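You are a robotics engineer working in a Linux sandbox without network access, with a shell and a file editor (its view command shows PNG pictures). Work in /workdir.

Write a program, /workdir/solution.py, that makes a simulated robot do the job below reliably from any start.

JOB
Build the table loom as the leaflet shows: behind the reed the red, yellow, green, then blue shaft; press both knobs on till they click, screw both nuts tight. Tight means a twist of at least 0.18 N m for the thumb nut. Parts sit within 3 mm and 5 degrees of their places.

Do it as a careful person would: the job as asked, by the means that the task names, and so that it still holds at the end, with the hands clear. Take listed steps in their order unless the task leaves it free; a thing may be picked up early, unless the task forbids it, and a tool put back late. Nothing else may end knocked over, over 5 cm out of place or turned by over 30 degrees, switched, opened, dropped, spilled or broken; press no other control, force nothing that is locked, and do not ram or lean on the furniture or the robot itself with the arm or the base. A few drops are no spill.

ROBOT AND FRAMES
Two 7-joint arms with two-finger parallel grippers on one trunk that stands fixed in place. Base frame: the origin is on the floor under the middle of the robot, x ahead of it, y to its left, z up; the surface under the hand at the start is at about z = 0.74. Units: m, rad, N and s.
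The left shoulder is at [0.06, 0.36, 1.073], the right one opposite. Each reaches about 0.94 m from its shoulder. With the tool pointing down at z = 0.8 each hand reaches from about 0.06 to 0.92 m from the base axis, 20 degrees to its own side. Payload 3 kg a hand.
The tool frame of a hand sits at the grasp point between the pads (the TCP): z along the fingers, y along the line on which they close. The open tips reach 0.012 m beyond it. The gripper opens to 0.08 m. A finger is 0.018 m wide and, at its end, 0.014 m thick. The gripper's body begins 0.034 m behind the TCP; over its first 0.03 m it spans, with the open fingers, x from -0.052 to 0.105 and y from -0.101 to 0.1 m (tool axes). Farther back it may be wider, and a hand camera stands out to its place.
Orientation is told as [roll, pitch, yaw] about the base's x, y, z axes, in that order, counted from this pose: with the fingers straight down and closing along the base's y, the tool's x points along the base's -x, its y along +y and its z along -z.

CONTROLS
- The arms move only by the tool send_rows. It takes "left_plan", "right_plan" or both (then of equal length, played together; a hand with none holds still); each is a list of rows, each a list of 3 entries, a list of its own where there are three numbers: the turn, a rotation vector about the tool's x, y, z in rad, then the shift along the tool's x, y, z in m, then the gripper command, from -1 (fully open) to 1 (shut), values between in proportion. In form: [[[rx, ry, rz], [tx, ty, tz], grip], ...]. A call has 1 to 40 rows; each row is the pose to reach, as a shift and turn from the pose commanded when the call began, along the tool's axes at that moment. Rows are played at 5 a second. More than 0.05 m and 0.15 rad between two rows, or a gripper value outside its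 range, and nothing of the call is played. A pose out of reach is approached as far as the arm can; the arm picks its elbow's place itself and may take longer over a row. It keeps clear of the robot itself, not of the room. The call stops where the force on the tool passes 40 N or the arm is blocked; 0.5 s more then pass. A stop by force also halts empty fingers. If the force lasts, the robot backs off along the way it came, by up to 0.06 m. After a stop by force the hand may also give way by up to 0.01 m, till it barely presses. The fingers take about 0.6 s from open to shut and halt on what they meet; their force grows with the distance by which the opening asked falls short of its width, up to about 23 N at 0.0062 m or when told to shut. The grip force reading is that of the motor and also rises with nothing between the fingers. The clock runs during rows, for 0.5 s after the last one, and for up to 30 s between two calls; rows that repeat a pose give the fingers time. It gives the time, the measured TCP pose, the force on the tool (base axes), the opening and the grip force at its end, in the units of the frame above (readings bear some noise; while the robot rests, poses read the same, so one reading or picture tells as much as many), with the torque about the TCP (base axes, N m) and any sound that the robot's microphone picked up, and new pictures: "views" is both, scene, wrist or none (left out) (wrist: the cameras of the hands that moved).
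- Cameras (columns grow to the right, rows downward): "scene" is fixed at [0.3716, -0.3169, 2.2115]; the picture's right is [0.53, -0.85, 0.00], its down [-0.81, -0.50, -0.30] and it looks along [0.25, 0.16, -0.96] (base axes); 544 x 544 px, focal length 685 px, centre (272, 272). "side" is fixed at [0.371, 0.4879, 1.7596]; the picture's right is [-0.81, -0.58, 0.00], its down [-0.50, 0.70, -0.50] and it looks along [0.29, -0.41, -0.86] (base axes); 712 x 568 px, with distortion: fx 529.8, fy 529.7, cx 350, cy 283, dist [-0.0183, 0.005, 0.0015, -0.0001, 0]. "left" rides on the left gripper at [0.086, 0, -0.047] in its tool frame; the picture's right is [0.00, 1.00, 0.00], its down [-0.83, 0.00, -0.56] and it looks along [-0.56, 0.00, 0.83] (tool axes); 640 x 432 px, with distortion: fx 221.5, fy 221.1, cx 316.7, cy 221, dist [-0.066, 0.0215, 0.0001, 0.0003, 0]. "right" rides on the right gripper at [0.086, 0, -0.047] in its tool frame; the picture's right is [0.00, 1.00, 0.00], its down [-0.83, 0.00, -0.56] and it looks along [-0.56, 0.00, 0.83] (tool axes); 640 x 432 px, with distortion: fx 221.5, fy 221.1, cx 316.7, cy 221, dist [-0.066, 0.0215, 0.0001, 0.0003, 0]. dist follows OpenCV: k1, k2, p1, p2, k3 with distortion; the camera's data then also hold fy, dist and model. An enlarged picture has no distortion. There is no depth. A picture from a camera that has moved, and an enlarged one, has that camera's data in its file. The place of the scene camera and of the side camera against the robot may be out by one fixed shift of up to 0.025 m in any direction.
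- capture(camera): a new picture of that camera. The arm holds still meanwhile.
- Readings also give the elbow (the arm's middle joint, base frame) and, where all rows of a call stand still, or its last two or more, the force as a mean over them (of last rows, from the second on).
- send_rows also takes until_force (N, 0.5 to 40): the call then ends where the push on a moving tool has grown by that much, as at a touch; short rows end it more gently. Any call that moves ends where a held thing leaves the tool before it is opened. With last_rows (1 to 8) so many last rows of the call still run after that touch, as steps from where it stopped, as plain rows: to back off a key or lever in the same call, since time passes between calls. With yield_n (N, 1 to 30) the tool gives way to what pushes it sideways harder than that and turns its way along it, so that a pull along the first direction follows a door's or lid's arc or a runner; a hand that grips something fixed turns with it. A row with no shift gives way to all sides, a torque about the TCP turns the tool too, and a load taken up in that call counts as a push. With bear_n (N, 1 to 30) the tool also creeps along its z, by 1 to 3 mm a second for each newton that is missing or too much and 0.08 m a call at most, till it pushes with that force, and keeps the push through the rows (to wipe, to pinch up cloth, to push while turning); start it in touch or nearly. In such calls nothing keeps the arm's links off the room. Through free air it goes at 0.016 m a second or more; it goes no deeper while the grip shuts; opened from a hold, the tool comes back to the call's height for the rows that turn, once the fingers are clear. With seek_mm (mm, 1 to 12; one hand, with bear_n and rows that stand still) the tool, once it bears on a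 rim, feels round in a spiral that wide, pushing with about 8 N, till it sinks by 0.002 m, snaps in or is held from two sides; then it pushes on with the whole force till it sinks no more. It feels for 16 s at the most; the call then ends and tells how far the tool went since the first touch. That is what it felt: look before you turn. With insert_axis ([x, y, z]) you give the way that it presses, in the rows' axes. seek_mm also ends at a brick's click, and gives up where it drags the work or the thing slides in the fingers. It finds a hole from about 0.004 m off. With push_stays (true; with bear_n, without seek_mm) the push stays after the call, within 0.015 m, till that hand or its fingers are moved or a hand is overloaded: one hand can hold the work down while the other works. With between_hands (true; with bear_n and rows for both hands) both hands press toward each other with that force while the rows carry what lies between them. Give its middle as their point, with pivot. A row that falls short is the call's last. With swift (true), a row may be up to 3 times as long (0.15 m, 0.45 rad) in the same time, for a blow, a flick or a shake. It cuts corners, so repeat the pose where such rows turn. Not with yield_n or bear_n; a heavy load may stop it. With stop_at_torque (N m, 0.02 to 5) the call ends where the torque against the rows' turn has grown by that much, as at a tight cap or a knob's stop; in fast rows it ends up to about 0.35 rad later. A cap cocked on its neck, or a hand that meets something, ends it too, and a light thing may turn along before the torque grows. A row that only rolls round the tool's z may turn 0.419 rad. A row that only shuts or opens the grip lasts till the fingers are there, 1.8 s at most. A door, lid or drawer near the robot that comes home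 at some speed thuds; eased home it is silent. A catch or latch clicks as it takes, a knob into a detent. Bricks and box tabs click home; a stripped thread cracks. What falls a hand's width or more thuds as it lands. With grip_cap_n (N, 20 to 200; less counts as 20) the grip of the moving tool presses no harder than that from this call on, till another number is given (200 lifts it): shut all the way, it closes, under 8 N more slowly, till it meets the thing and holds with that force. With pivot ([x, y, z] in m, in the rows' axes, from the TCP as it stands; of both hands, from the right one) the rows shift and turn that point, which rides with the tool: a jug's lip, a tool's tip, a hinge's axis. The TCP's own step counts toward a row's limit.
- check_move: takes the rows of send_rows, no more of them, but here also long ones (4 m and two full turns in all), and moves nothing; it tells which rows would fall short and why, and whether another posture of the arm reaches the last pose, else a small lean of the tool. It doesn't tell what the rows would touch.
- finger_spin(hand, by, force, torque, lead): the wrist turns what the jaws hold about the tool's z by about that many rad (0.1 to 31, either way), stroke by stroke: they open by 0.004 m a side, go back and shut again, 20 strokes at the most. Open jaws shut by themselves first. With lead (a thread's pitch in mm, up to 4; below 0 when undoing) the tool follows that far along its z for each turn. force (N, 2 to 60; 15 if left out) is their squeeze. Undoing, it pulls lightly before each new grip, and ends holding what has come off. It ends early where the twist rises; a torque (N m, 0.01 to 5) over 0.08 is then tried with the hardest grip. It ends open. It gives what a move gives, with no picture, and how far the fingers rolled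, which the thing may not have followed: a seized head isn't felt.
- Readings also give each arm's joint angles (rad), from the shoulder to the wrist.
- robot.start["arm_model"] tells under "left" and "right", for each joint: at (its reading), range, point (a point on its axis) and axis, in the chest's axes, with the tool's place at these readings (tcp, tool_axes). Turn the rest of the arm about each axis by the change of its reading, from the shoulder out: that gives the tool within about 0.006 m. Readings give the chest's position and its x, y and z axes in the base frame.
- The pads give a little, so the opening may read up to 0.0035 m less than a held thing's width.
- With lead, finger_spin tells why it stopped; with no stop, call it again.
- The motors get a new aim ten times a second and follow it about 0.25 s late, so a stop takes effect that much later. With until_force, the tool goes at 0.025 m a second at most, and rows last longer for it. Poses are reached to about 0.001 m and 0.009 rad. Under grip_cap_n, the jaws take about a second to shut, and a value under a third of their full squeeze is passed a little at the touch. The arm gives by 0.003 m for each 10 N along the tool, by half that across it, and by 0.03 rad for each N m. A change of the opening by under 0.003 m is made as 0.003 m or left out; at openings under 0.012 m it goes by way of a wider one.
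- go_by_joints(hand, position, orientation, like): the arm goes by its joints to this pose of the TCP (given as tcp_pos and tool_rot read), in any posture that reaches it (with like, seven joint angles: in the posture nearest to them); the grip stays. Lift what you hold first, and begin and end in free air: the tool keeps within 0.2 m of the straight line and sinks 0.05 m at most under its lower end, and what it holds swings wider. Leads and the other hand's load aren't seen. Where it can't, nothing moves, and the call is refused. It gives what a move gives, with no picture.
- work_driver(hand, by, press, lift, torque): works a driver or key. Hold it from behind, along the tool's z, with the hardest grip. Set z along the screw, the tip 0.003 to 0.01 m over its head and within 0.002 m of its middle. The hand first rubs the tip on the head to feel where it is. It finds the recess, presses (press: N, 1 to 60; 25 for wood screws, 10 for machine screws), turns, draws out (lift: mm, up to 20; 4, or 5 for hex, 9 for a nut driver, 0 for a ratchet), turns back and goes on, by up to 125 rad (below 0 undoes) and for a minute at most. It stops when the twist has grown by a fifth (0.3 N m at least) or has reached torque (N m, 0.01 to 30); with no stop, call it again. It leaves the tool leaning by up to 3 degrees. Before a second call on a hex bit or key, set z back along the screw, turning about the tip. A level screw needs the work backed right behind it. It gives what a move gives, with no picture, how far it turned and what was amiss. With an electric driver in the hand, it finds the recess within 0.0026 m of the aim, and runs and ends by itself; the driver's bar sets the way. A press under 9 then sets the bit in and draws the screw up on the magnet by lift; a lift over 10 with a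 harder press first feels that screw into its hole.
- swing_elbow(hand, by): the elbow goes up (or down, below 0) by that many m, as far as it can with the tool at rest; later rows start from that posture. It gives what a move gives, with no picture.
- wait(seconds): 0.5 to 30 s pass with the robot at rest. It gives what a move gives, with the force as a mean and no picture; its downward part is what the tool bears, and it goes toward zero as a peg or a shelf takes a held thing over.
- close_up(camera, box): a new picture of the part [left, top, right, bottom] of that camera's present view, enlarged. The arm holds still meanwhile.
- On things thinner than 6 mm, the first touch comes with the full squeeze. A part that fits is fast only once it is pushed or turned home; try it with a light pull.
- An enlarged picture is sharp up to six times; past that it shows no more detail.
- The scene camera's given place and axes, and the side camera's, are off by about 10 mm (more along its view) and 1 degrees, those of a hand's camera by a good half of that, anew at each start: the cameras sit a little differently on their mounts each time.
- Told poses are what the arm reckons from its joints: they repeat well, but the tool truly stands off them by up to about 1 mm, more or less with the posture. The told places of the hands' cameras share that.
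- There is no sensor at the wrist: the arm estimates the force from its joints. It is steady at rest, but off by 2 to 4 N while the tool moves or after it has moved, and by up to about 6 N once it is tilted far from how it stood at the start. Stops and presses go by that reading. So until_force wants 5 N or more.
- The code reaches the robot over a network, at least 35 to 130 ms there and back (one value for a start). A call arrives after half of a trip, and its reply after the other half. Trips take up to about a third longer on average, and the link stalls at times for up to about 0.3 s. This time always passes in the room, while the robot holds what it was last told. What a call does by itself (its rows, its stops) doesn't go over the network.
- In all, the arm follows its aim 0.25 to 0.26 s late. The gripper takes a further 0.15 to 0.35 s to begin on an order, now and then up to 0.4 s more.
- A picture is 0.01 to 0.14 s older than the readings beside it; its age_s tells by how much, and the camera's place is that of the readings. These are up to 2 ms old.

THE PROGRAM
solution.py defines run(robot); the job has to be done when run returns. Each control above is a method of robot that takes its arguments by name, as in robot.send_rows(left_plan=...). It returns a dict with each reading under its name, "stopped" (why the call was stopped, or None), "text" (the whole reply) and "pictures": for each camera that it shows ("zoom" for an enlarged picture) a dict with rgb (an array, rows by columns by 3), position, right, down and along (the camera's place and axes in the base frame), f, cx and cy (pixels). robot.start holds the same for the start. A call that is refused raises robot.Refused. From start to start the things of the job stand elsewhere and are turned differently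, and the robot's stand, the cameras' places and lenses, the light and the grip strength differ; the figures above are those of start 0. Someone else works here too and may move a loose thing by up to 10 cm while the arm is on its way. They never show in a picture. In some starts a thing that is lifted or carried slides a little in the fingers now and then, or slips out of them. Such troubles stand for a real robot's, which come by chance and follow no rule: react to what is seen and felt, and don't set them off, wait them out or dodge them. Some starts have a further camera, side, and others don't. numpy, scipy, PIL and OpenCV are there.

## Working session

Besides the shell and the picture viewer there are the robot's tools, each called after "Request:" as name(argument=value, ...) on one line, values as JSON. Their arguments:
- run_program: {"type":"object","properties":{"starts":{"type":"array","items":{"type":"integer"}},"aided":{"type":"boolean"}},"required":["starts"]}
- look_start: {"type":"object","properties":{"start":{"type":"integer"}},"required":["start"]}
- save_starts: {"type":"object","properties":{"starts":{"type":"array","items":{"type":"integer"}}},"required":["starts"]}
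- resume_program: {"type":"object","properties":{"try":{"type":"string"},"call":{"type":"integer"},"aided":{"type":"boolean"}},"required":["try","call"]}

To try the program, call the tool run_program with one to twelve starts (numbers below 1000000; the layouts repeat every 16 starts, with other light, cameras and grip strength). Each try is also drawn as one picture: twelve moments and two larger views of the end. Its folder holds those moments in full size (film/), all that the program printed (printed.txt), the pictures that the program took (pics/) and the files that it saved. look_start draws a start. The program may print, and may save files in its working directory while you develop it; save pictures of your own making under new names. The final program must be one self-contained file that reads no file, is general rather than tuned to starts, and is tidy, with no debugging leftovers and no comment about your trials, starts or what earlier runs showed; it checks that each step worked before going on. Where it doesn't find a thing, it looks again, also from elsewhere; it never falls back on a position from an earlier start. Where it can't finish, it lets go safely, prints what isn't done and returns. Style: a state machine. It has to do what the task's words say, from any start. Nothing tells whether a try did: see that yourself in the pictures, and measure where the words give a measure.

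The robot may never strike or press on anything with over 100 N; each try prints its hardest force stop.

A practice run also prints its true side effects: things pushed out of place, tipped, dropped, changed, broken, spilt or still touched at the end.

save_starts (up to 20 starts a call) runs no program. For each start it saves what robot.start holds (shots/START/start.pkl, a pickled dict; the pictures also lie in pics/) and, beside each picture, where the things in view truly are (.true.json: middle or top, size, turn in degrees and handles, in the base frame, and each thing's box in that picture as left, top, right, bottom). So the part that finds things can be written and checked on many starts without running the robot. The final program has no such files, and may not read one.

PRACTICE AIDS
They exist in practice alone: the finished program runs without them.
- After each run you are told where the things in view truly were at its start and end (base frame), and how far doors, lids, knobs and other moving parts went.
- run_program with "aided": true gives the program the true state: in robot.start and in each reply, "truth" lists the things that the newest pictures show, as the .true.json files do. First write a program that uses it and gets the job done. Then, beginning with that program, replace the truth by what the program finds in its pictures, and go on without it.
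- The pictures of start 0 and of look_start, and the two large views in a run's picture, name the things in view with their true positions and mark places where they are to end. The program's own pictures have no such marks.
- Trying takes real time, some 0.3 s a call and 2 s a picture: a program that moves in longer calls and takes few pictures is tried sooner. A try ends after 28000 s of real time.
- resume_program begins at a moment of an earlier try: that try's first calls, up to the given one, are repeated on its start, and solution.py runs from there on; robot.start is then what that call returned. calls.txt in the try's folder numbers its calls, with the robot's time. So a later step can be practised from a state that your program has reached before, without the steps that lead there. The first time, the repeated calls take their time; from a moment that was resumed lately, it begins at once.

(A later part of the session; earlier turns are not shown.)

```bash
cd /workdir; cat src/10_geom.py src/20_shape.py src/25_parts.py
```

```text
import copy
import itertools

import cv2
import numpy as np
from scipy.spatial.transform import Rotation

MM = 0.001
DEG = np.pi / 180
UP = np.array([0.0, 0.0, 1.0])
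HANDS = ("left", "right")


# ---------------------------------------------------------------- rigid motions

def shift(x=0.0, y=0.0, z=0.0):
    pose = np.eye(4)
    pose[:3, 3] = x, y, z
    return pose


def turn(x=0.0, y=0.0, z=0.0):
    pose = np.eye(4)
    pose[:3, :3] = cv2.Rodrigues(np.array([x, y, z], float))[0]
    return pose


def twist(six):
    """The pose that shifts by the first three numbers and turns by the last three."""
    pose = turn(*six[3:])
    pose[:3, 3] = six[:3]
    return pose


def untwist(pose):
    return np.r_[pose[:3, 3], Rotation.from_matrix(pose[:3, :3]).as_rotvec()]


def inverse(pose):
    return np.linalg.inv(pose)


def apply(pose, points):
    return points @ pose[:3, :3].T + pose[:3, 3]


def upright(x, y, z, yaw):
    return shift(x, y, z) @ turn(z=yaw)


def yaw_of(pose):
    return np.arctan2(pose[1, 0], pose[0, 0])


def wrap(angle, period=2 * np.pi):
    return (angle + period / 2) % period - period / 2


def unit(vectors):
    return vectors / (np.linalg.norm(vectors, axis=-1, keepdims=True) + 1e-12)


def apart(a, b):
    """Distance and angle between two poses."""
    six = untwist(inverse(a) @ b)
    return np.linalg.norm(six[:3]), np.linalg.norm(six[3:])


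def around(point, half):
    """The corners of a cube about a point."""
    return np.array(list(itertools.product((-half, half), repeat=3))) + point


def blend(a, b, share):
    pose = a @ turn(*untwist(inverse(a) @ b)[3:] * share)
    pose[:3, 3] = a[:3, 3] + (b[:3, 3] - a[:3, 3]) * share
    return pose


# ---------------------------------------------------------------- solids

def block(x, y, z):
    """A box from three spans in mm; a single number is a width about zero."""
    spans = [(-s / 2, s / 2) if np.isscalar(s) else sorted(s) for s in (x, y, z)]
    return np.array(spans, float).T * MM


def rod(axis, span, diameter, at=(0, 0, 0)):
    """A cylinder along a local axis, in mm."""
    return axis, np.array(sorted(span)) * MM, diameter / 2 * MM, np.array(at, float) * MM


def along_edge(a, b):
    length = np.linalg.norm(b - a) / MM
    count = max(3, int(3.2 * np.sqrt(length)))
    inset = min(0.25, 1.0 / length)
    share = np.linspace(inset, 1 - inset, count)[:, None]
    return a + share * (b - a), np.tile(unit(b - a), (count, 1))


def round_rim(axis, level, radius, at):
    angle = np.linspace(0, 2 * np.pi, int(12 * np.sqrt(radius / MM)), endpoint=False)[:, None]
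    u, v, w = np.roll(np.eye(3), -axis - 1, axis=0)
    out = np.cos(angle) * u + np.sin(angle) * v
    return at + level * w + radius * out, np.cross(w, out)


class Solid:
    """Boxes and rods that take up room and cover what is behind them."""

    def __init__(self, boxes, rods=()):
        self.boxes, self.rods = np.reshape(boxes, (-1, 2, 3)), list(rods)
        filled = list(self.boxes)
        for axis, span, radius, at in self.rods:
            filled.append(np.array([at - radius, at + radius]))
            filled[-1][:, axis] = span
        self.filled = np.array(filled)

    def hides(self, eye, points, swell=-0.00015):
        """Which points lie behind or in this solid, seen from eye; all in its own frame."""
        ray = points - eye
        ray = np.where(np.abs(ray) < 1e-9, 1e-9, ray)
        low = (self.boxes[:, None, 0] - swell - eye) / ray
        high = (self.boxes[:, None, 1] + swell - eye) / ray
        enter, leave = np.minimum(low, high).max(-1), np.maximum(low, high).min(-1)
        hidden = ((enter < leave) & (enter < 1) & (leave > 0)).any(0)
        for axis, span, radius, at in self.rods:
            across = 1 - np.eye(3)[axis]
            a, b = (ray ** 2) @ across, ray @ ((eye - at) * across)
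            square = b ** 2 - a * ((eye - at) ** 2 @ across - (radius + swell) ** 2)
            root = np.sqrt(np.maximum(square, 0))
            ends = (span[:, None] + [[-swell], [swell]] - eye[axis]) / ray[:, axis]
            enter = np.maximum((-b - root) / a, ends.min(0))
            leave = np.minimum((-b + root) / a, ends.max(0))
            hidden |= (square > 0) & (enter < leave) & (enter < 1) & (leave > 0)
        return hidden


class Shape(Solid):
    """Blocks less cuts, plus rods. Holes and printed patches add only edges; a plain solid shows only its contour."""

    def __init__(self, blocks=(), cuts=(), rods=(), holes=(), patches=(), plain=False):
        edges = []
        super().__init__(self._carve(blocks, cuts, edges) if len(blocks) else [], rods)
        for axis, span, radius, at in list(rods) + list(holes):
            edges += [round_rim(axis, level, radius, at) for level in span]
        for low, high in patches:
            corners = [np.where(pick, high, low) for pick in ((0, 0, 0), (1, 0, 0), (1, 1, 0), (0, 1, 0))]
            edges += [along_edge(corners[k - 1], corners[k]) for k in range(4)]
        self.points = np.vstack([e[0] for e in edges])
        self.tangents = np.vstack([e[1] for e in edges])
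        self.plain = plain
        self.bounds = np.array([self.filled[:, 0].min(0), self.filled[:, 1].max(0)])
        self.corners = np.array(list(itertools.product(*self.bounds.T)))

    @staticmethod
    def _carve(blocks, cuts, edges):
        """Returns boxes that fill the blocks less the cuts, and adds their creases to edges."""
        ticks = [np.unique(np.round([b[:, k] for b in list(blocks) + list(cuts)], 7)) for k in range(3)]
        middles = np.stack(np.meshgrid(*[(t[1:] + t[:-1]) / 2 for t in ticks], indexing="ij"), -1)

        def inside(boxes):
            found = np.zeros(middles.shape[:3], bool)
            for low, high in boxes:
                found |= np.all((middles > low) & (middles < high), -1)
            return found

        solid = inside(blocks) & ~inside(cuts)
        padded = np.pad(solid, 1).astype(int)
        for axis in range(3):
            order = np.roll([0, 1, 2], -axis)
            cells = padded.transpose(order)
            crease = (cells[:, 1:, 1:] + cells[:, :-1, 1:] + cells[:, 1:, :-1] + cells[:, :-1, :-1]) % 2
            for j, k in np.argwhere(crease.any(0)):
                for run in np.flatnonzero(np.diff(crease[:, j, k])).reshape(-1, 2):
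                    ends = np.zeros((2, 3))
                    ends[:, order] = [[ticks[order[0]][i], ticks[order[1]][j], ticks[order[2]][k]] for i in run]
                    edges.append(along_edge(*ends))
        boxes, rest = [], solid.copy()
        while rest.any():
            low = np.argwhere(rest)[0]
            high = low + 1
            for axis in range(3):
                while high[axis] < solid.shape[axis]:
                    wider = high + np.eye(3, dtype=int)[axis]
                    if not solid[tuple(map(slice, low, wider))].all():
                        break
                    high = wider
            rest[tuple(map(slice, low, high))] = False
            boxes.append([[ticks[k][end[k]] for k in range(3)] for end in (low, high)])
        return boxes

    def outline(self, eye):
        """Points and tangents of all edges, with the flanks of the rods as seen from eye."""
        points, tangents = [self.points], [self.tangents]
        for axis, span, radius, at in self.rods:
            w = np.eye(3)[axis]
            to_eye = (eye - at) * (1 - w)
            near = min(radius / (np.linalg.norm(to_eye) + 1e-9), 1.0)
            for side in (-1, 1):
                out = near * unit(to_eye) + side * np.sqrt(1 - near ** 2) * np.cross(w, unit(to_eye))
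                flank = along_edge(*(at + radius * out + level * w for level in span))
                points.append(flank[0])
                tangents.append(flank[1])
        points, tangents = np.vstack(points), np.vstack(tangents)
        if self.plain:
            aside = 0.0004 * unit(np.cross(tangents, points - eye))
            inner = np.all([self.hides(eye, 3 * (points + side * aside) - 2 * eye) for side in (-1, 1)], 0)
            return points[~inner], tangents[~inner]
        return points, tangents


class Group:
    """Several shapes, each at a place in a common frame, that are fitted to a picture as one."""

    def __init__(self, members):
        self.members = members
        self.corners = np.vstack([apply(place, shape.corners) for shape, place in members])

    def outline(self, eye):
        edges = [(place, *shape.outline(apply(inverse(place), eye))) for shape, place in self.members]
        return (np.vstack([apply(place, points) for place, points, _ in edges]),
                np.vstack([tangents @ place[:3, :3].T for place, _, tangents in edges]))

    def hides(self, eye, points):
        backs = [(shape, inverse(place)) for shape, place in self.members]
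        return np.any([shape.hides(apply(back, eye), apply(back, points)) for shape, back in backs], 0)


def screened(eye, points, solids):
    """Which points lie behind any of the placed solids, or next to their outlines, seen from eye."""
    hidden = np.zeros(len(points), bool)
    for shape, pose in solids:
        back = inverse(pose)
        hidden |= shape.hides(apply(back, eye), apply(back, points), 0.0007)
    return hidden


class Room:
    """The boxes of a number of placed solids, for asking how near something comes to them."""

    def __init__(self, solids):
        self.middles = np.vstack([apply(pose, shape.filled.mean(1)) for shape, pose in solids])
        self.axes = np.vstack([np.tile(pose[:3, :3].T, (len(shape.filled), 1, 1)) for shape, pose in solids])
        self.halves = np.vstack([(shape.filled[:, 1] - shape.filled[:, 0]) / 2 for shape, _ in solids])

    def gap(self, boxes, pose, most=0.04):
        """The least distance of boxes at pose from the solids, as far as a parting plane shows it."""
        middles, halves, own = apply(pose, boxes.mean(1)), (boxes[:, 1] - boxes[:, 0]) / 2, pose[:3, :3].T
        between = self.middles[:, None] - middles
        rough = np.abs(between @ own.T) - halves - np.einsum("mj,mjk->mk", self.halves, np.abs(self.axes @ own.T))[:, None]
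        solid, box = np.nonzero(rough.max(2) < most)
        if not len(solid):
            return most
        axes = self.axes[solid]
        crossed = unit(np.cross(axes[:, :, None], own).reshape(-1, 9, 3))
        normals = np.concatenate([axes, crossed], 1)
        gaps = (np.abs(np.einsum("nad,nd->na", normals, between[solid, box]))
                - np.einsum("naj,nj->na", np.abs(normals @ axes.transpose(0, 2, 1)), self.halves[solid])
                - np.einsum("naj,nj->na", np.abs(normals @ own.T), halves[box]))
        gaps[np.abs(normals).sum(2) < 0.5] = -1
        return min(most, np.maximum(gaps.max(1), rough[solid, box].max(1)).min())


# ---------------------------------------------------------------- the parts of the loom
# Each part has its origin under its middle, its length along x and its thickness along y.
# The base has x to the weaver's right and y to the back.

def pair(make):
    return [make(-1), make(1)]


def about(middle, width):
    return middle - width / 2, middle + width / 2


SHAPES = {
    "base": Shape(
        [block(270, 324, (0, 26))],
        pair(lambda s: block(about(113 * s, 16.8), 300.8, (10, 26)))
        + pair(lambda s: block(about(87 * s, 22.8), about(14, 106.8), (10, 26)))
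        + [block(170.8, about(-58, 8.8), (10, 26))],
        patches=[block(90.4, about(-143, 26.4), (26, 26))]),
    "side": Shape(
        [block(300, 16, (0, 100))],
        pair(lambda s: block(about(92 * s, 11.2), 16, (64, 100)))
        + pair(lambda s: block(about(132 * s, 17), 16, (90, 100)))),
    "beam": Shape([block(268, 16, (0, 26))], pair(lambda s: block(about(113 * s, 17), 16, (0, 6)))),
    "post": Shape(
        [block(106, 22, (0, 166))],
        [block(about(x, 7), (3.5, 11), (52, 166)) for x in (-36, -12, 12, 36)],
        [rod(2, (166, 194), 6, (0, -4, 0))]),
    "top": Shape([block(212, 44, (0, 16))], holes=pair(lambda s: rod(2, (0, 16), 7, (91 * s, 0, 0)))),
    "cap": Shape([block(190, 22, (0, 24))], [block(170.8, 8.8, (0, 10))]),
    "shaft": Shape([block(166, 6, (0, 105))], [block(141, 6, (11, 90))]),
    "reed": Shape([block(170, 8, (0, 135))], [block(146, 8, (62, 121))]),
    "roller": Shape(rods=[rod(0, (-123, 141.5), 10), rod(0, (-103, 103), 26), rod(0, (-70, 70), 31)]),
    "knob": Shape(rods=[rod(2, (0, 8), 21.5), rod(2, (8.3, 20), 33), rod(2, (20, 22.2), 28)], plain=True),
    "nut": Shape(rods=[rod(2, (0, 6.6), 13.6), rod(2, (6.6, 14.5), 24.5), rod(2, (14.5, 16), 23.3)],
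                 holes=[rod(2, (0, 16), 6.45)]),
}
# The fixed stand under a part as it is delivered, and the coloured piece of a part.
RACK = Shape([block(186, 50, (-5, 15))], [block(171, 9, (0, 15))])
CRADLE = Shape(pair(lambda s: block(about(112.5 * s, 12), 74, (-21, 7)))
               + pair(lambda s: block(213, about(37 * s, 16), (-21, -13))))
STANDS = {"shaft": RACK, "reed": RACK, "roller": CRADLE}
STUB = Shape(rods=[rod(2, (-2, 18.5), 10)])
MARKS = {"shaft": Shape([block(166, 6, (90, 105))], plain=True),
         "roller": Shape(rods=[rod(0, (-70, 70), 31)], plain=True)}
```

```bash
cd /workdir; cat src/30_view.py src/35_find.py
```

```text
# ---------------------------------------------------------------- fitting solids to pictures

NARROWING = (0.0015, 0.0008, 0.0004, 0.0003)


class View:
    """An enlarged, undistorted picture with the pose of its camera."""

    def __init__(self, picture, mount=None):
        self.rgb = np.asarray(picture["rgb"], np.float32)
        self.tone = cv2.GaussianBlur(np.sqrt(self.rgb + 8), (0, 0), 0.7)
        self.focal = float(picture["f"])
        self.centre = np.array([picture["cx"], picture["cy"]], float) - 0.5
        self.size = np.array(self.rgb.shape[1::-1])
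        axes = np.array([picture["right"], picture["down"], picture["along"]], float).T
        self.told = shift(*picture["position"])
        self.told[:3, :3] = Rotation.from_matrix(axes).as_matrix()
        self.pose = self.told if mount is None else self.told @ mount
        self.own, self.load = [], []
        self.white = np.zeros(3)

    def pixel(self, seen):
        """Where points, given in the camera's frame, fall in the picture."""
        return seen[..., :2] / np.maximum(seen[..., 2:], 1e-3) * self.focal + self.centre

    def project(self, points):
        return self.pixel(apply(inverse(self.pose), points))

    def shows(self, pixels, margin=2):
        return np.all((pixels > margin) & (pixels < self.size - 1 - margin), -1)

    def sample(self, image, pixels):
        return cv2.remap(image, pixels.astype(np.float32), None, cv2.INTER_LINEAR, borderMode=cv2.BORDER_REPLICATE)

    def hidden(self, points, others):
        """Which points are covered by the hands, by what they hold or by other solids."""
        return screened(self.pose[:3, 3], points, list(others) + self.own + self.load)


class Sight:
    """The visible edges of one solid in one view, and the contrast across each of them."""

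    def __init__(self, view, shape, pose, reach, others=()):
        self.view = view
        local = inverse(view.pose) @ pose
        eye = inverse(local)[:3, 3]
        points, tangents = shape.outline(eye)
        seen = apply(local, points)
        pixels = view.pixel(seen)
        run = view.pixel(apply(local, points + 0.001 * tangents)) - pixels
        scale = view.focal / np.maximum(seen[:, 2], 1e-3)
        good = (seen[:, 2] > 0.02) & view.shows(pixels, 4) & (np.linalg.norm(run, axis=1) > 0.00004 * scale)
        good[good] = ~shape.hides(eye, points[good])
        good[good] = ~view.hidden(apply(pose, points[good]), others)
        self.points, self.tangents, self.scale = points[good], tangents[good], scale[good]
        run = unit(run[good])
        self.normals = run[:, ::-1] * [1, -1]
        self.start = np.sum(pixels[good] * self.normals, 1)
        self.count = int(good.sum())
        self.target, self.weight = self.start.copy(), np.zeros(self.count)
        if self.count:
            self.half = int(np.clip(reach * np.percentile(self.scale, 90), 3, 90)) + 2
            steps = np.arange(-self.half - 1, self.half + 2)
            line = pixels[good][:, None] + steps[:, None] * self.normals[:, None]
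            tone = sum(view.sample(view.tone, line + k * run[:, None]) for k in (-1.5, 0, 1.5)) / 3
            self.slope = np.linalg.norm(tone[:, 2:] - tone[:, :-2], axis=2) * view.shows(line[:, 1:-1])
            rim = np.pad(self.slope, ((0, 0), (1, 1)), constant_values=np.inf)
            self.peaks = (self.slope >= rim[:, 2:]) & (self.slope > rim[:, :-2])
            self.strength = np.clip((self.slope - 0.15) / (self.slope + 0.5), 0, 1)

    def across(self, local):
        return np.sum(self.view.pixel(apply(local, self.points)) * self.normals, 1)

    def choose(self, local, width):
        """Takes for each edge point the clearest step in tone within about width of where it is expected."""
        if not self.count:
            return
        expected = self.across(local) - self.start + self.half
        spread = np.maximum(width * self.scale, 1.0)[:, None]
        near = np.exp(-0.5 * ((np.arange(2 * self.half + 1) - expected[:, None]) / spread) ** 2)
        merit = self.strength * self.peaks * near
        rows, best = np.arange(self.count), np.clip(merit.argmax(1), 1, 2 * self.half - 1)
        before, top, after = (self.slope[rows, best + k] for k in (-1, 0, 1))
        fine = np.clip(0.5 * (before - after) / np.minimum(before - 2 * top + after, -1e-6), -0.5, 0.5)
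        self.target = self.start + best + fine - self.half
        self.weight = self.strength[rows, best] * (merit[rows, best] > 0.02)

    def misses(self, local):
        """How far each edge point lies from its step, in units of the expected scatter."""
        return (self.across(local) - self.target) / np.hypot(0.4, 0.00015 * self.scale)

    def agreement(self, local):
        return (self.weight > 0.1) & (np.abs(self.misses(local)) < 2.5)


def agreed_share(sights, place, numbers):
    """The share of edge points that lie on a step in tone; the edges of each direction and end count alike."""
    agreed, counts = np.zeros((2, 6))
    for k, sight in enumerate(sights):
        if sight.count:
            axis = np.abs(sight.tangents).argmax(1)
            group = 2 * axis + (axis > 0) * (sight.points[:, 0] > 0)
            agreed += np.bincount(group, sight.agreement(place(numbers, k)), 6)
            counts += np.bincount(group, minlength=6)
    return float(np.sum(agreed / (counts + 4)) / max(np.sum(counts / (counts + 4)), 1.5))


def solve(sights, place, spread, start=None, widths=NARROWING):
    """Robust least squares. place(numbers, k) is the solid's pose in the camera of sight k.

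    spread tells how far each number is expected from zero. A width of None keeps the chosen steps.
    Returns the numbers and their standard errors.
    """
    spread = np.asarray(spread, float)
    free = np.flatnonzero(spread)
    numbers = np.zeros(len(spread)) if start is None else np.array(start, float)
    errors = spread.copy()
    used = [k for k, sight in enumerate(sights) if sight.count]
    if not used:
        return numbers, errors

    def misses(trial):
        return np.concatenate([sights[k].misses(place(trial, k)) for k in used])

    for width in widths:
        if width:
            for k in used:
                sights[k].choose(place(numbers, k), width)
        weight = np.concatenate([sights[k].weight for k in used])
        limit = max(1.5, (width or 0.003) / 0.0004)
        now = misses(numbers)
        slopes = np.stack([(misses(numbers + 1e-6 * np.eye(len(spread))[j]) - now) / 1e-6 for j in free], 1)
        step = np.zeros(len(free))
        for _ in range(5):
            trust = 0.1 * weight / (1 + ((now + slopes @ step) / limit) ** 2) ** 2
            normal = (slopes.T * trust) @ slopes + np.diag(spread[free] ** -2.0)
            step = -np.linalg.solve(normal, (slopes.T * trust) @ now + numbers[free] / spread[free] ** 2)
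        numbers[free] += step
        errors[free] = np.sqrt(np.diag(np.linalg.inv(normal)))
    return numbers, errors


def scan(sights, place, ranges):
    """Tries a grid of numbers (ranges: the values of each) and returns those under which the edges fit best."""
    grid = np.array(list(itertools.product(*ranges)), float)
    score = np.zeros(len(grid))
    for k, sight in enumerate(sights):
        if not sight.count:
            continue
        some = slice(None, None, 1 + sight.count // 350)
        zero = sight.across(place(np.zeros(len(ranges)), k))
        slopes = np.stack([(sight.across(place(1e-5 * e, k)) - zero) / 1e-5 for e in np.eye(len(ranges))])
        blur = max(0.8, 0.0005 * np.median(sight.scale))
        merit = (sight.strength * sight.peaks)[some].astype(np.float32)
        merit = np.minimum(cv2.GaussianBlur(merit, (0, 1), blur) * blur * 2.5, 0.8)
        merit[:, [0, -1]] = 0
        index = (grid @ slopes[:, some] + (zero - sight.start)[some] + sight.half + 0.5).astype(np.int32)
        score += merit[np.arange(len(merit)), np.clip(index, 0, 2 * sight.half)].sum(1) * some.step
    return grid[score.argmax()]


def settle(views, shape, pose, spread, others=(), pivot=(0, 0, 0)):
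    """Fits a solid that may have shifted and turned about pivot by as much as spread tells, axis by axis.

    Returns its pose and how well its edges agree.
    """
    there, back = pose @ shift(*pivot), inverse(shift(*pivot))
    seen_from = [inverse(view.pose) @ there for view in views]

    def place(numbers, k):
        return seen_from[k] @ twist(numbers) @ back

    extent = np.abs(shape.corners - pivot).max(0)
    spans = spread * np.r_[1, 1, 1, np.maximum(np.roll(extent, 1), np.roll(extent, 2))]
    steps = np.where((spans >= np.sort(spans)[-3]) & (spans > 0.0012), np.minimum(np.ceil(spans / 0.0007), 8), 0)
    ranges = [np.arange(-count, count + 1) * most / max(count, 1) for count, most in zip(steps, spread)]
    numbers = scan([Sight(view, shape, pose, 1.8 * spans.max(), others) for view in views], place, ranges)
    sights = [Sight(view, shape, there @ twist(numbers) @ back, 0.004, others) for view in views]
    numbers, _ = solve(sights, place, spread, numbers, np.minimum(NARROWING, max(spread[:3])))
    return there @ twist(numbers) @ back, agreed_share(sights, place, numbers)


def standing(shape, play):
    """The spread of a solid that stands on the table within play of where it is expected."""
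    lever = np.abs(shape.bounds[:, :2]).max()
    return np.array([play, play, 0.001, 0.002, 0.002, min(0.05, 0.7 * play / lever) * (lever > 0.02)])


def calibrate(views, shape, mount, pose):
    """Refines how a hand's camera sits on its mount, from several views of one solid. Returns mount, pose, merit."""
    sights = []
    for view in views:
        view.pose = view.told @ mount
        local = inverse(view.pose) @ pose

        def alone(numbers, _):
            return local @ twist(numbers)

        across, rise, yaws = np.arange(-18, 18.1, 1.2) * MM, np.arange(-12, 13, 3) * MM, np.arange(-3, 4) * 0.5 * DEG
        numbers = scan([Sight(view, shape, pose, 0.03)], alone, [across, across, rise, [0], [0], yaws])
        for _ in range(2):
            sight = Sight(view, shape, pose @ twist(numbers), 0.005)
            numbers, _ = solve([sight], alone, [0.01] * 3 + [0.02] * 3, numbers, (0.003, 0.002, 0.001, 0.0005))
        sights.append(sight)

    def place(numbers, k):
        return inverse(views[k].pose @ twist(numbers[:6])) @ pose @ twist(numbers[6:])

    spread = [0.006] * 3 + [0.01] * 3 + [0.01, 0.01, 0.0005, 0.0005, 0.0005, 0.02]
    numbers, _ = solve(sights, place, spread, widths=(None, None, None, 0.001, 0.0005, 0.0003))
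    worst = min(sight.agreement(place(numbers, k)).mean() if sight.count else 0 for k, sight in enumerate(sights))
    return mount @ twist(numbers[:6]), pose @ twist(numbers[6:]), worst


# ---------------------------------------------------------------- finding the parts

TABLE_Z = 0.74
FARTHEST = 1.0
GRAIN = 0.002
# Colours as warmth, greenness and lightness against the table top, with their scatter.
PAINTS = {
    "table": ((0.0, 0.0, -0.05), (0.10, 0.05, 0.30)),
    "pine": ((0.68, 0.07, 0.43), (0.30, 0.10, 0.27)),
    "cherry": ((1.08, -0.01, 0.10), (0.25, 0.10, 0.27)),
    "walnut": ((0.88, -0.03, -0.16), (0.25, 0.10, 0.27)),
    "cream": ((0.37, 0.02, 0.60), (0.15, 0.08, 0.22)),
    "black": ((0.26, -0.02, -0.30), (0.07, 0.05, 0.40)),
    "brass": ((1.05, 0.20, 0.15), (0.40, 0.11, 0.50)),
    "red": ((1.20, -0.40, -0.15), (0.35, 0.15, 0.35)),
    "yellow": ((1.25, 0.36, 0.30), (0.35, 0.12, 0.35)),
    "green": ((0.30, 0.40, -0.13), (0.25, 0.15, 0.35)),
    "blue": ((-0.55, -0.16, -0.10), (0.20, 0.10, 0.35)),
}


class Kind:
    """A sort of part: its solid, its colour, and the face (in mm) that it shows from above."""

    def __init__(self, shape, paint, face, rest=0, count=1, flips=False):
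        self.shape, self.paint, self.count, self.flips = SHAPES[shape], paint, count, flips
        self.form = shape
        self.rest = TABLE_Z + rest * MM
        length, width, self.height = np.array(face) * MM
        self.round = length == width
        if self.round:
            angle = np.linspace(0, 2 * np.pi, 20, endpoint=False)
            self.normals = np.c_[np.cos(angle), np.sin(angle)]
            self.rim, self.weights = self.normals * length / 2, np.full(20, 1.5 / 20)
            self.inside, self.beyond = self.rim * 0.68, self.rim + self.normals * 0.009
        else:
            sides = [(x * length, s * width / 2) for s in (-1, 1) for x in np.linspace(-0.47, 0.47, 14)]
            ends = [(s * length / 2, y * width) for s in (-1, 1) for y in (-0.25, 0, 0.25)]
            self.rim, self.normals = np.array(sides + ends), np.array([(0, 1)] * 28 + [(1, 0)] * 6)
            self.weights = np.array([1 / 28] * 28 + [0.5 / 6] * 6)
            aside = max(0.2 * width, width / 2 - 0.045)
            self.inside = np.array([(x * length, s * aside) for x in np.linspace(-0.46, 0.46, 12) for s in (-1, 1)])
            self.beyond = np.array([(s * (length / 2 + 0.008), 0) for s in (-1, 1)])
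        self.margin = np.abs(self.rim).max() * 1.5 + 0.012


SHAFT_ORDER = ("red", "yellow", "green", "blue")
KINDS = {
    "base": Kind("base", "walnut", (270, 324, 26), flips=True),
    "side": Kind("side", "pine", (300, 16, 100), count=2),
    "post": Kind("post", "pine", (106, 22, 166), count=2, flips=True),
    "reed": Kind("reed", "pine", (170, 8, 135), rest=5),
    **{paint + " shaft": Kind("shaft", paint, (166, 6, 105), rest=5) for paint in SHAFT_ORDER},
    "cloth roller": Kind("roller", "blue", (140, 31, 0), rest=21, flips=True),
    "warp roller": Kind("roller", "cream", (140, 31, 0), rest=21, flips=True),
    "beam": Kind("beam", "cherry", (268, 16, 26), count=2),
    "castle top": Kind("top", "cherry", (212, 44, 16)),
    "reed cap": Kind("cap", "cherry", (190, 22, 24)),
    "knob": Kind("knob", "black", (33, 33, 23), count=2),
    "nut": Kind("nut", "brass", (25.4, 25.4, 16), count=2),
}


def colours(rgb):
    log = np.log(rgb + 6)
    return np.stack([log[..., 0] - log[..., 2], log[..., 1] - (log[..., 0] + log[..., 2]) / 2, log.mean(-1)], -1)


def likeness(view, paint, rgb):
    middle, scatter = np.array(PAINTS[paint])
    return np.exp(-0.5 * np.sum(((colours(rgb) - view.white - middle) / scatter) ** 2, -1))


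def plan_view(view, image, bounds, z, grain=GRAIN):
    """The picture laid on a level plane; rows run along x and columns along y. Also tells what is covered."""
    xs, ys = (np.arange(low, high, grain) for low, high in np.transpose(bounds))
    pixels = view.project(np.stack(np.meshgrid(xs, ys, [z], indexing="ij"), -1)[:, :, 0])
    return view.sample(image, np.clip(pixels, -9, 9999)), view.shows(pixels)


def bare(views, bounds, z, grain=GRAIN):
    """Where some picture looks through the level z onto the bare table."""
    maps = []
    for view in views:
        table = cv2.erode((likeness(view, "table", view.tone ** 2 - 8) > 0.3).astype(np.uint8), np.ones((5, 5)))
        table, covered = plan_view(view, table, bounds, z, grain)
        maps.append((table > 0) & covered)
    return np.any(maps, 0)


def propose(view, kind, wide, room, most=4):
    """Upright poses at which the picture shows something like the kind's top face, within the room of a map."""
    tone, covered = plan_view(view, view.tone, wide, kind.rest + kind.height)
    paint = np.minimum(1.6 * likeness(view, kind.paint, tone ** 2 - 8), 1) * covered * room - 0.5 * ~room
    tone = cv2.GaussianBlur(tone, (0, 0), 0.6)
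    slopes = np.stack(np.gradient(tone, axis=(0, 1)), -1) * covered[..., None, None]
    seeds = cv2.dilate((paint > 0.3).astype(np.uint8), np.ones((7, 7) if kind.round else (1, 1)))
    rim = int(kind.margin / GRAIN)
    seeds = np.argwhere(seeds[rim:-rim, rim:-rim]) + rim
    if not len(seeds):
        return []
    yaws = np.zeros(1) if kind.round else np.arange(0, np.pi, min(0.06, 0.003 / np.abs(kind.rim).max()))
    turns = np.array([[np.cos(yaws), np.sin(yaws)], [-np.sin(yaws), np.cos(yaws)]]).transpose(2, 0, 1)
    columns = paint.shape[1]

    def offsets(points):
        return np.rint(points @ turns / GRAIN).astype(int) @ [columns, 1]

    spots, paint = seeds @ [columns, 1], paint.ravel().astype(np.float32)
    rough = sum(paint[spots[:, None] + column] for column in offsets(kind.inside[::3]).T).ravel()
    keep = np.argpartition(-rough, min(len(rough) - 1, 30000))[:30000]
    spot, yaw = spots[keep // len(yaws), None], keep % len(yaws)
    step = slopes.reshape(-1, 3, 2)[spot + offsets(kind.rim)[yaw]]
    step = np.linalg.norm(np.einsum("npcd,npd->npc", step, (kind.normals @ turns)[yaw]), axis=2)
    score = paint[spot + offsets(kind.inside)[yaw]].mean(1) - 0.5 * paint[spot + offsets(kind.beyond)[yaw]].clip(0).mean(1)
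    score = score + step / (step + 0.5) @ kind.weights
    places = wide[0] + seeds[keep // len(yaws)] * GRAIN
    found = []
    while len(found) < most and score.max() > 0.6:
        best = score.argmax()
        found.append((score[best], upright(*places[best], kind.rest, yaws[yaw[best]])))
        score[np.linalg.norm(places - places[best], axis=1) < 0.012] = 0
    return found


def tinted(view, paint):
    """The view with no other steps in tone than those at the border of a paint."""
    mask = copy.copy(view)
    mask.tone = np.dstack([2 * np.minimum(5 * likeness(view, paint, view.tone ** 2 - 8), 1)] * 3).astype(np.float32)
    return mask


def spots(view, kind, pose, flat, others):
    """The colours that a view shows at points on the level of a part's top face; covered ones are left out."""
    points = apply(pose, np.c_[flat, np.full(len(flat), kind.height)])
    pixels = view.project(points)
    seen = view.shows(pixels) & ~view.hidden(points, others)
    return view.sample(view.rgb, pixels[None])[0, seen]


def painted(view, kind, pose, others=()):
    """How much of a part's top face is in view at pose, and how well that has its colour and ends where it should."""
    inside = spots(view, kind, pose, kind.inside, others)
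    if not len(inside):
        return 0.0, 0.0
    match = np.minimum(5 * likeness(view, kind.paint, inside), 1).mean()
    if kind.round:
        beyond = spots(view, kind, pose, kind.beyond, list(others) + [(kind.shape, pose)])
        contrast = np.linalg.norm(colours(beyond) - np.median(colours(inside), 0), axis=1)
        match *= (np.minimum(contrast / 0.25, 1) ** 2).mean() if len(beyond) else 0.5
    if kind.form == "roller":
        long_end = spots(view, kind, pose, [(0.132, y) for y in np.linspace(-0.008, 0.008, 17)], others)
        match *= np.clip(np.ptp(colours(long_end)[:, 2]) / 0.5, 0.6, 1) if len(long_end) else 0.8
    return len(inside) / len(kind.inside), match


def locate(views, kind, pose, others=(), play=0.005):
    """Fits a part, by its coloured piece first if it has one. Returns its pose and a merit from 0 to 1."""
    shares = []
    if kind.form in MARKS:
        mark = MARKS[kind.form]
        pose, agreed = settle([tinted(view, kind.paint) for view in views], mark, pose, standing(mark, play), others)
        play, shares = min(play, 0.002), [agreed]
    pose, agreed = settle(views, kind.shape, pose, standing(kind.shape, play), others)
    return pose, np.mean(shares + [agreed]) * max(painted(view, kind, pose, others) for view in views)[1]


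def weigh(views, kind, pose, others):
    """Fits a proposal in the two views that show it best. Returns its merit, from 0 to 1, and its pose."""
    def worth(view):
        sight_line = pose[:3, 3] - view.pose[:3, 3]
        return painted(view, kind, pose, others)[0] ** 2 * view.focal * -sight_line[2] / (sight_line @ sight_line)

    worths = np.array([worth(view) for view in views])
    chosen = [views[k] for k in np.argsort(-worths)[:2] if worths[k] > 0.4 * worths.max()]
    best = 0.0, pose
    for flip in (0, np.pi)[:1 + kind.flips]:
        fits = [locate([view], kind, pose @ turn(z=flip), others, 0.008) for view in chosen]
        merits = [merit * min(1, 0.4 + painted(view, kind, at, others)[0]) for view, (at, merit) in zip(chosen, fits)]
        if merits and np.mean(merits) > best[0]:
            best = np.mean(merits), fits[int(np.argmax(merits))][0]
    return best


def footprint(shape, pose, origin, grain=GRAIN):
    """The outline of a solid from above, in the cells of a plan view."""
    return cv2.convexHull(np.rint((apply(pose, shape.corners)[:, 1::-1] - origin[::-1]) / grain).astype(np.int32))


def candidates(views, kind, bounds, others=()):
    """All likely poses of a kind with their merits, best first."""
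    wide = np.array(bounds) + [[-kind.margin], [kind.margin]]
    levels = {"post": (0.05, 0.5, 0.95), "side": (0.1, 0.6)}.get(kind.form, (0.95,))
    room = np.ones(plan_view(views[0], views[0].tone, wide, 0)[1].shape, np.uint8)
    for level in levels:
        room[bare(views, wide, kind.rest + level * kind.height)] = 0
    for shape, pose in others:
        if shape is not STANDS.get(kind.form):
            cv2.fillConvexPoly(room, footprint(shape, pose, wide[0]), 0)
    proposals = sorted((p for view in views for p in propose(view, kind, wide, room > 0)), key=lambda p: -p[0])
    tried = []
    for _, pose in proposals:
        if len(tried) < 3 + 2 * kind.count and all(apart(pose, known)[0] > 0.008 for known in tried):
            tried.append(pose)
    return sorted((weigh(views, kind, pose, others) for pose in tried), key=lambda c: -c[0])


def rough_place(views, kind, bounds):
    """Where the views on the whole put a large part, however their cameras sit; None if they show none."""
    wide = np.array(bounds) + [[-kind.margin], [kind.margin]]
    room = np.ones(plan_view(views[0], views[0].tone, wide, 0)[1].shape, bool)
    found = sorted((p for view in views for p in propose(view, kind, wide, room, 1)), key=lambda p: -p[0])
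    if not found:
        return None
    best = found[0][1]
    alike = np.array([(*pose[:2, 3], wrap(yaw_of(pose) - yaw_of(best), np.pi)) for _, pose in found])
    x, y, yaw = alike[np.all(np.abs(alike - alike[0]) < (0.03, 0.03, 0.06), 1)].mean(0)
    return upright(x, y, kind.rest, yaw_of(best) + yaw)


def table_white(view):
    """The colour of the table top, which is the bluest large thing under the camera."""
    below = view.pose[:2, 3]
    rgb, covered = plan_view(view, view.rgb, [below + (0.03, -0.45), below + (0.45, 0.45)], TABLE_Z, 0.01)
    found = colours(rgb[covered])
    return np.median(found[found[:, 0] < np.percentile(found[:, 0], 40)], 0)


def table_bounds(views):
    """The near and far corner of the table top, as far as the hands can work on it."""
    area, grain = np.array([(0.2, -1.3), (FARTHEST, 1.3)]), 0.004
    top = cv2.morphologyEx(bare(views, area, TABLE_Z, grain).astype(np.uint8), cv2.MORPH_OPEN, np.ones((3, 3)))
    _, labels, sizes, _ = cv2.connectedComponentsWithStats(cv2.dilate(top, np.ones((9, 9))))
    top = (top > 0) & (labels == 1 + sizes[1:, cv2.CC_STAT_AREA].argmax())
    front = int(np.median(top.argmax(0)[top.any(0)]))
    strip = np.flatnonzero(top[front:front + 25].mean(0) > 0.4)
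    return area[0] + grain * np.array([(front, strip[0]), (np.flatnonzero(top.any(1))[-1], strip[-1])])
```

```bash
cd /workdir; cat src/40_arm.py src/50_bench.py
```

```text
# ---------------------------------------------------------------- the arms

FINGERS_DOWN = np.diag([-1.0, 1.0, -1.0, 1.0])
FULL_OPEN = 0.08
SHUT = 0.0
WRIST_BACK, WRIST_ASIDE, WRIST_REACH = 0.207, 0.088, 0.715
UPPER_ARM, FOREARM = 0.327, 0.393
FINGER = [(18, 13.5, (-6, 12)), (19, 17, (-11, -6)), (20, 21, (-18, -11)), (22, 26, (-34, -18))]
HAND_BODY = [
    block(40, 202, (-107, -34)), block((-52, 0), 36, (-85, -45)), block((72, 112), 30, (-86, -49)),
    block((0, 90), 20, (-110, -70)), block(96, 96, (-170, -107)), block(130, 130, (-270, -150))]


class Setback(Exception):
    """A step did not work out; the state machine may try it again."""


def finger_boxes(opening):
    gap = opening / 2 / MM
    return [block(wide, (s * gap, s * (gap + thick)), span) for s in (-1, 1) for wide, thick, span in FINGER]


def hand_boxes(opening):
    return np.array(finger_boxes(opening) + HAND_BODY)


def tool_at(point, yaw=0.0, tilt=0.0):
    """Fingers down, turned by yaw; a positive tilt leans them towards the camera's side."""
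    return upright(*point, yaw) @ FINGERS_DOWN @ turn(y=tilt)


class Arm:
    """One arm with its gripper and camera."""

    def __init__(self, robot, name):
        self.robot, self.name = robot, name
        self.sign = 1 if name == "left" else -1
        start = robot.start
        self.shoulder = np.array(start["chest position"]) + start["arm_model"][name]["point"][1]
        self.told = ""
        self.read(start)
        self.aim = self.pose
        self.opening = FULL_OPEN
        picture = start["pictures"][name]
        self.frame = np.array(picture["rgb"].shape[1::-1], float)
        self.optics = picture["f"], np.array([picture["cx"], picture["cy"]]), picture.get("dist", (0, 0))
        self.lens = inverse(self.pose) @ View(picture).told
        self.mount, self.white = np.eye(4), np.zeros(3)
        self.home = tool_at((0.36, 0.5 * self.sign, 1.1))
        self.load, self.held, self.other = None, None, None
        self.shunned, self.watching = [], False

    def read(self, reply):
        name = self.name
        self.pose = shift(*reply[name + "_tcp_pos"])
        self.pose[:3, :3] = Rotation.from_euler("xyz", reply[name + "_tool_rot"]).as_matrix()
        self.pose = self.pose @ FINGERS_DOWN
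        self.force = np.array(reply[name + "_ft_force"])
        self.torque = np.array(reply[name + "_wrist_torque"])
        self.width, self.joints = reply[name + "_gripper_width"], reply[name + "_joint angles"]
        self.told += reply["text"]
        return reply

    @property
    def point(self):
        return self.pose[:3, 3]

    @property
    def bereft(self):
        """Whether the fingers have lost their load."""
        return bool(self.load) and self.width < 0.5 * self.load.grasp.width

    def slack(self, pose):
        """How far a tool pose lies inside the arm's reach."""
        span = pose[:3, 3] - WRIST_BACK * pose[:3, 2] - self.shoulder
        along = span @ pose[:3, 2]
        return WRIST_REACH - np.hypot(np.sqrt(span @ span - along ** 2) - WRIST_ASIDE, along)

    def limb(self, pose):
        """Boxes round the wrist and the forearm, with the elbow up, and the pose of their frame."""
        x, y, _ = apply(inverse(pose), self.shoulder)
        frame = pose @ turn(z=np.arctan2(y, x))
        wrist = np.array([WRIST_ASIDE, 0, -WRIST_BACK])
        span = self.shoulder - apply(frame, wrist)
        length, ahead = np.linalg.norm(span), unit(span)
        along = min(FOREARM, (length ** 2 + FOREARM ** 2 - UPPER_ARM ** 2) / (2 * length))
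        to_elbow = along * ahead + np.sqrt(FOREARM ** 2 - along ** 2) * unit(UP - ahead * ahead[2])
        middles = wrist + np.outer([0, 0.25, 0.5], to_elbow @ frame[:3, :3])
        return middles[:, None] + block(100, 150, 100), frame

    def bulk(self, pose):
        """The hand at a pose, with wrist and forearm, as placed solids."""
        boxes, frame = self.limb(pose)
        return [(Solid(hand_boxes(self.width)), pose), (Solid(boxes), frame)]

    def drawn_in(self, pose, spare=0.0):
        """The first pose, on the way from this one to the shoulder, that is in reach with so much to spare."""
        inward = unit((self.shoulder - pose[:3, 3]) * (1 - UP))
        for _ in range(8):
            pose = shift(*inward * max(0.0, spare - self.slack(pose))) @ pose
        return pose

    def winding(self, pose):
        """How far the last joint stands from the middle of its range, and the yaw unwound to suit."""
        span = pose[:3, 3] - WRIST_BACK * pose[:3, 2] - self.shoulder
        middle = np.arctan2(span[1], span[0]) - self.sign * 45 * DEG
        wound = wrap(np.arctan2(-pose[0, 1], pose[1, 1]) - middle)
        return wound, middle + wound

    def between(self, a, b, step=0.04, swing=0.13):
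        """Poses on the straight way from a to b, which yaw the way round that the wrist allows."""
        yaws = [self.winding(pose)[1] for pose in (a, b)]
        if apart(a, b)[1] < 30 * DEG:
            yaws[1] = yaws[0] + wrap(yaws[1] - yaws[0])
        leans = [turn(z=-yaw) @ pose for yaw, pose in zip(yaws, (a, b))]
        angle = np.hypot(yaws[1] - yaws[0], apart(*leans)[1])
        count = max(1, int(np.ceil(max(apart(a, b)[0] / step, angle / swing))))
        poses = []
        for share in np.arange(1, count + 1) / count:
            pose = turn(z=yaws[0] + share * (yaws[1] - yaws[0])) @ blend(*leans, share)
            pose[:3, 3] = a[:3, 3] + share * (b[:3, 3] - a[:3, 3])
            poses.append(pose)
        return poses

    def through(self, start, goals, **pace):
        return [pose for a, b in zip([start] + list(goals), goals) for pose in self.between(a, b, **pace)]

    def plan(self, poses):
        steps = [untwist(inverse(self.aim) @ pose) for pose in poses]
        grip = float(np.clip(1 - 2 * self.opening / FULL_OPEN, -1, 1))
        return {self.name + "_plan": [[s[3:].tolist(), s[:3].tolist(), grip] for s in steps]}

    def play(self, poses, **options):
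        """Sends poses as rows, counted from the last aim. Returns why the arm stopped, or None."""
        while poses:
            count = 1
            while count < min(40, len(poses)) and apart(self.aim, poses[count])[1] < 2.7:
                count += 1
            reply = self.read(self.robot.send_rows(**self.plan(poses[:count]), **options))
            self.other.read(reply)
            self.aim, poses = self.pose if reply["stopped"] else poses[count - 1], poses[count:]
            if self.bereft:
                raise Setback(f"the {self.load.name} has slipped out of the fingers")
            if "limit" in (reply["stopped"] or ""):
                raise Setback(f"the {self.name} hand has run into something")
            if reply["stopped"]:
                return reply["stopped"]
        return None

    def go(self, *goals, step=0.04, **options):
        """Moves through free air, taking out the error that the last move left."""
        self.aim, goal = self.pose, goals[-1]
        way = [self.drawn_in(pose) for pose in self.through(self.pose, goals, step=step)[:-1]]
        stopped = self.play(self.through(self.pose, way + [goal, goal], step=0.049, swing=0.145), **options)
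        if not stopped and 0.002 < apart(self.pose, goal)[0] < 0.03:
            self.aim = self.pose
            stopped = self.play(self.through(self.pose, [goal, goal]), **options)
        return stopped

    def centre(self, point, goal):
        """Shifts the tool until a point that rides with it lies on the z axis of goal, as nearly as the arm steps."""
        for _ in range(4):
            off = apply(inverse(goal) @ self.pose, point)[:2]
            if np.abs(off).max() < 0.0005:
                return
            self.play([shift(*goal[:3, :2] @ (-off * (np.abs(off) > 0.0003))) @ self.aim])

    def close_in(self, goal, force=10):
        """Goes the last way to a pose slowly. Returns why it stopped short, or None."""
        return self.play(self.between(self.aim, goal, step=0.005) + [goal], until_force=force)

    def jaws(self, opening, **options):
        self.opening = opening
        self.play([self.aim] * 2, **options)

    def spin(self, angle, pitch, torque):
        """Turns what lies between the fingers. Returns how far they rolled and whether the twist stopped them."""
        reply = self.read(self.robot.finger_spin(hand=self.name, by=angle, lead=pitch / MM, torque=torque))
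        self.aim, self.opening = self.pose, self.width
        return reply["fingers rolled"], "twist" in (reply["stopped"] or "")

    def unwind(self):
        """Goes home by the joints, into the posture that the arm had at the start."""
        angles = Rotation.from_matrix((self.home @ FINGERS_DOWN)[:3, :3]).as_euler("xyz")
        self.read(self.robot.go_by_joints(hand=self.name, position=self.home[:3, 3].tolist(), orientation=angles.tolist(),
                                          like=self.robot.start[self.name + "_joint angles"]))
        self.aim = self.pose

    def look(self, points, most=5.0):
        """An enlarged picture that holds the points as far as the camera sees them."""
        focal, centre, bend = self.optics
        seen = apply(inverse(self.pose @ self.lens @ self.mount), np.asarray(points))
        rays = np.clip(seen[:, :2] / np.maximum(seen[:, 2:], 0.01), -1.6, 1.6)
        square = np.sum(rays ** 2, 1, keepdims=True)
        pixels = rays * (1 + bend[0] * square + bend[1] * square ** 2) * focal + centre
        low, high = np.clip([pixels.min(0) - 8, pixels.max(0) + 8], 0, self.frame)
        half = self.frame / 2 * np.clip(np.max((high - low) / self.frame), 1 / most, 1)
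        middle = np.clip((low + high) / 2, half, self.frame - half)
        reply = self.robot.close_up(camera=self.name, box=np.r_[middle - half, middle + half].tolist())
        view = View(reply["pictures"]["zoom"], self.mount)
        self.pose, view.white = view.told @ inverse(self.lens), self.white
        view.own = [(Solid(finger_boxes(self.width) + HAND_BODY[:1]), self.pose)] + self.other.bulk(self.other.pose)
        view.load = [(arm.load.shape, arm.pose @ arm.held) for arm in (self, self.other) if arm.load]
        return view


# ---------------------------------------------------------------- the loom and the bench

FRAME = ("side", "beam", "post", "top")


class Seat:
    """A place in the loom, in mm in the base's frame, for a kind of part.

    depth is the way from the first possible touch to the place; hosts name the seats that carry it.
    """

    def __init__(self, name, kind, at, depth, hosts=(), yaw=0, pitch=0, drop=0):
        self.name, self.kind, self.hosts = name, kind, hosts
        self.pose = upright(*np.array(at) * MM, yaw * DEG) @ turn(y=pitch * DEG)
        self.depth, self.drop = depth * MM, drop * MM
        self.part = None


def leaflet():
    """The steps of the leaflet in their order; the seats within one step may be filled in any order."""
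    ends = (("left", -1), ("right", 1))
    sides, posts = ("left side", "right side"), ("left post", "right post")
    rollers = (("cloth", -92), ("warp", 92))
    return [
        [Seat(end + " side", "side", (113 * s, 0, 10), 16, yaw=90) for end, s in ends],
        [Seat(use + " roller", use + " roller", (0, y, 79), 36, sides) for use, y in rollers],
        [Seat(use + " knob", "knob", (123, y, 79), 19, (use + " roller",), pitch=90) for use, y in rollers],
        [Seat(end + " beam", "beam", (0, y, 94), 10, sides) for end, y in (("front", -132), ("back", 132))],
        [Seat(end + " post", "post", (87 * s, 14, 10), 16, yaw=90 * s) for end, s in ends],
        *[[Seat(paint + " shaft", paint + " shaft", (0, 24 * k - 22, 62), 114, posts)] for k, paint in enumerate(SHAFT_ORDER)],
        [Seat("castle top", "castle top", (0, 14, 176), 28, posts)],
        [Seat(end + " nut", "nut", (91 * s, 14, 192), 12, (end + " post",), drop=6) for end, s in ends],
        [Seat("reed", "reed", (0, -58, 10), 16, drop=10.5)],
        [Seat("reed cap", "reed cap", (0, -58, 135), 10, ("reed",))],
    ]


class Part:
    """One part of the loom, loose or in its seat."""

    def __init__(self, name, pose):
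        self.name, self.kind, self.pose = name, KINDS[name], pose
        self.shape, self.grasp = self.kind.shape, GRASPS[self.kind.form]
        self.seat, self.place = None, None


class Bench:
    """What is known of the table and of the things on it."""

    def __init__(self, bounds, base):
        self.bounds = bounds
        (front, right), (_, left) = bounds / MM
        self.table = Shape([block((front, 2000), (right, left), (TABLE_Z / MM - 100, TABLE_Z / MM))]), np.eye(4)
        self.base = Part("base", base)
        self.base.place = np.eye(4)
        self.parts, self.stands = [self.base], []
        self.free = np.zeros([len(np.arange(low, high, GRAIN)) for low, high in bounds.T], bool)

    def named(self, name):
        return [part for part in self.parts if part.name == name]

    def hosts(self, seat):
        return [part for part in self.parts if part.seat and part.seat.name in seat.hosts]

    def actual(self, seat, place):
        """Where a place in the base's frame is to be found, as the hosts of its seat stand."""
        moved = [inverse(self.base.pose) @ host.pose @ inverse(host.place) for host in self.hosts(seat)]
        if len(moved) == 2:
            mouth = apply(place, seat.depth * UP)
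            touch = np.array([(host.place[0, 3], *mouth[1:]) for host in self.hosts(seat)])
            off = np.array([apply(change, point) for change, point in zip(moved, touch)]) - touch
            yaw = (off[1, 1] - off[0, 1]) / (touch[1, 0] - touch[0, 0])
            moved = [shift(*mouth + off.mean(0)) @ turn(z=yaw) @ shift(*-mouth)]
        return self.base.pose @ (moved or [np.eye(4)])[0] @ place

    def frame(self):
        """The base with the fitted parts that have next to no play in it."""
        return [self.base] + [part for part in self.parts if part.seat and part.kind.form in FRAME]

    def whole(self):
        return Group([(part.shape, part.place) for part in self.frame()])

    def unfitted(self):
        return self.solids(self.base, *(part for part in self.parts if part.seat))

    def loose(self, name):
        return [part for part in self.named(name) if not part.seat]

    def lacking(self):
        return [name for name, kind in KINDS.items() if len(self.named(name)) < kind.count]

    def solids(self, *but):
        return [(part.shape, part.pose) for part in self.parts if part not in but] + self.stands

    def room(self, *but):
        return Room(self.solids(*but) + [self.table])

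    def add(self, name, pose):
        part = Part(name, pose)
        self.parts.append(part)
        stand = STANDS.get(part.kind.form)
        if stand and all(apart(pose, known)[0] > 0.02 for _, known in self.stands):
            self.stands.append((stand, pose))
        return part

    def workplace(self):
        """Where the base has yet to go: square at the table's front, beside the stands. None once it is there."""
        yaw = np.sign(yaw_of(self.base.pose)) * np.pi / 2
        beside = max(apply(pose, shape.corners)[:, 1].max() for shape, pose in self.stands)
        goal = upright(self.bounds[0, 0] + 0.095, beside + 0.19, TABLE_Z, yaw)
        distance, angle = apart(self.base.pose, goal)
        return None if any(part.seat for part in self.parts) or (distance < 0.018 and angle < 3 * DEG) else goal

    def foreseen(self, steps, part):
        """The bench as it will be when the turn of a part has come, and the seats that are open to it."""
        later, goal = copy.copy(self), self.workplace()
        later.parts = [known if known is part else copy.copy(known) for known in self.parts]
        later.base = later.parts[0]
        later.base.pose = self.base.pose if goal is None else goal
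        for step in steps:
            seats = [seat for seat in step if seat.kind == part.name]
            if seats:
                return later, seats
            for seat in step:
                for other in later.loose(seat.kind)[:1]:
                    other.pose, other.seat = later.base.pose @ seat.pose, seat

    def move_base(self, pose):
        """The base is found at pose, and with it all that is fitted."""
        change = pose @ inverse(self.base.pose)
        for part in self.parts:
            if part.seat or part is self.base:
                part.pose = change @ part.pose

    def cells(self, solids, margin=0.0):
        """The cells of the table's map that lie under solids, or under the hull of each group of them."""
        covered = np.zeros(self.free.shape, np.uint8)
        for group in solids:
            hull = cv2.convexHull(np.vstack([footprint(shape, pose, self.bounds[0]) for shape, pose in group]))
            cv2.fillConvexPoly(covered, hull, 1)
            cv2.polylines(covered, [hull], True, 1, 1 + 2 * int(margin / GRAIN))
        return covered > 0
```

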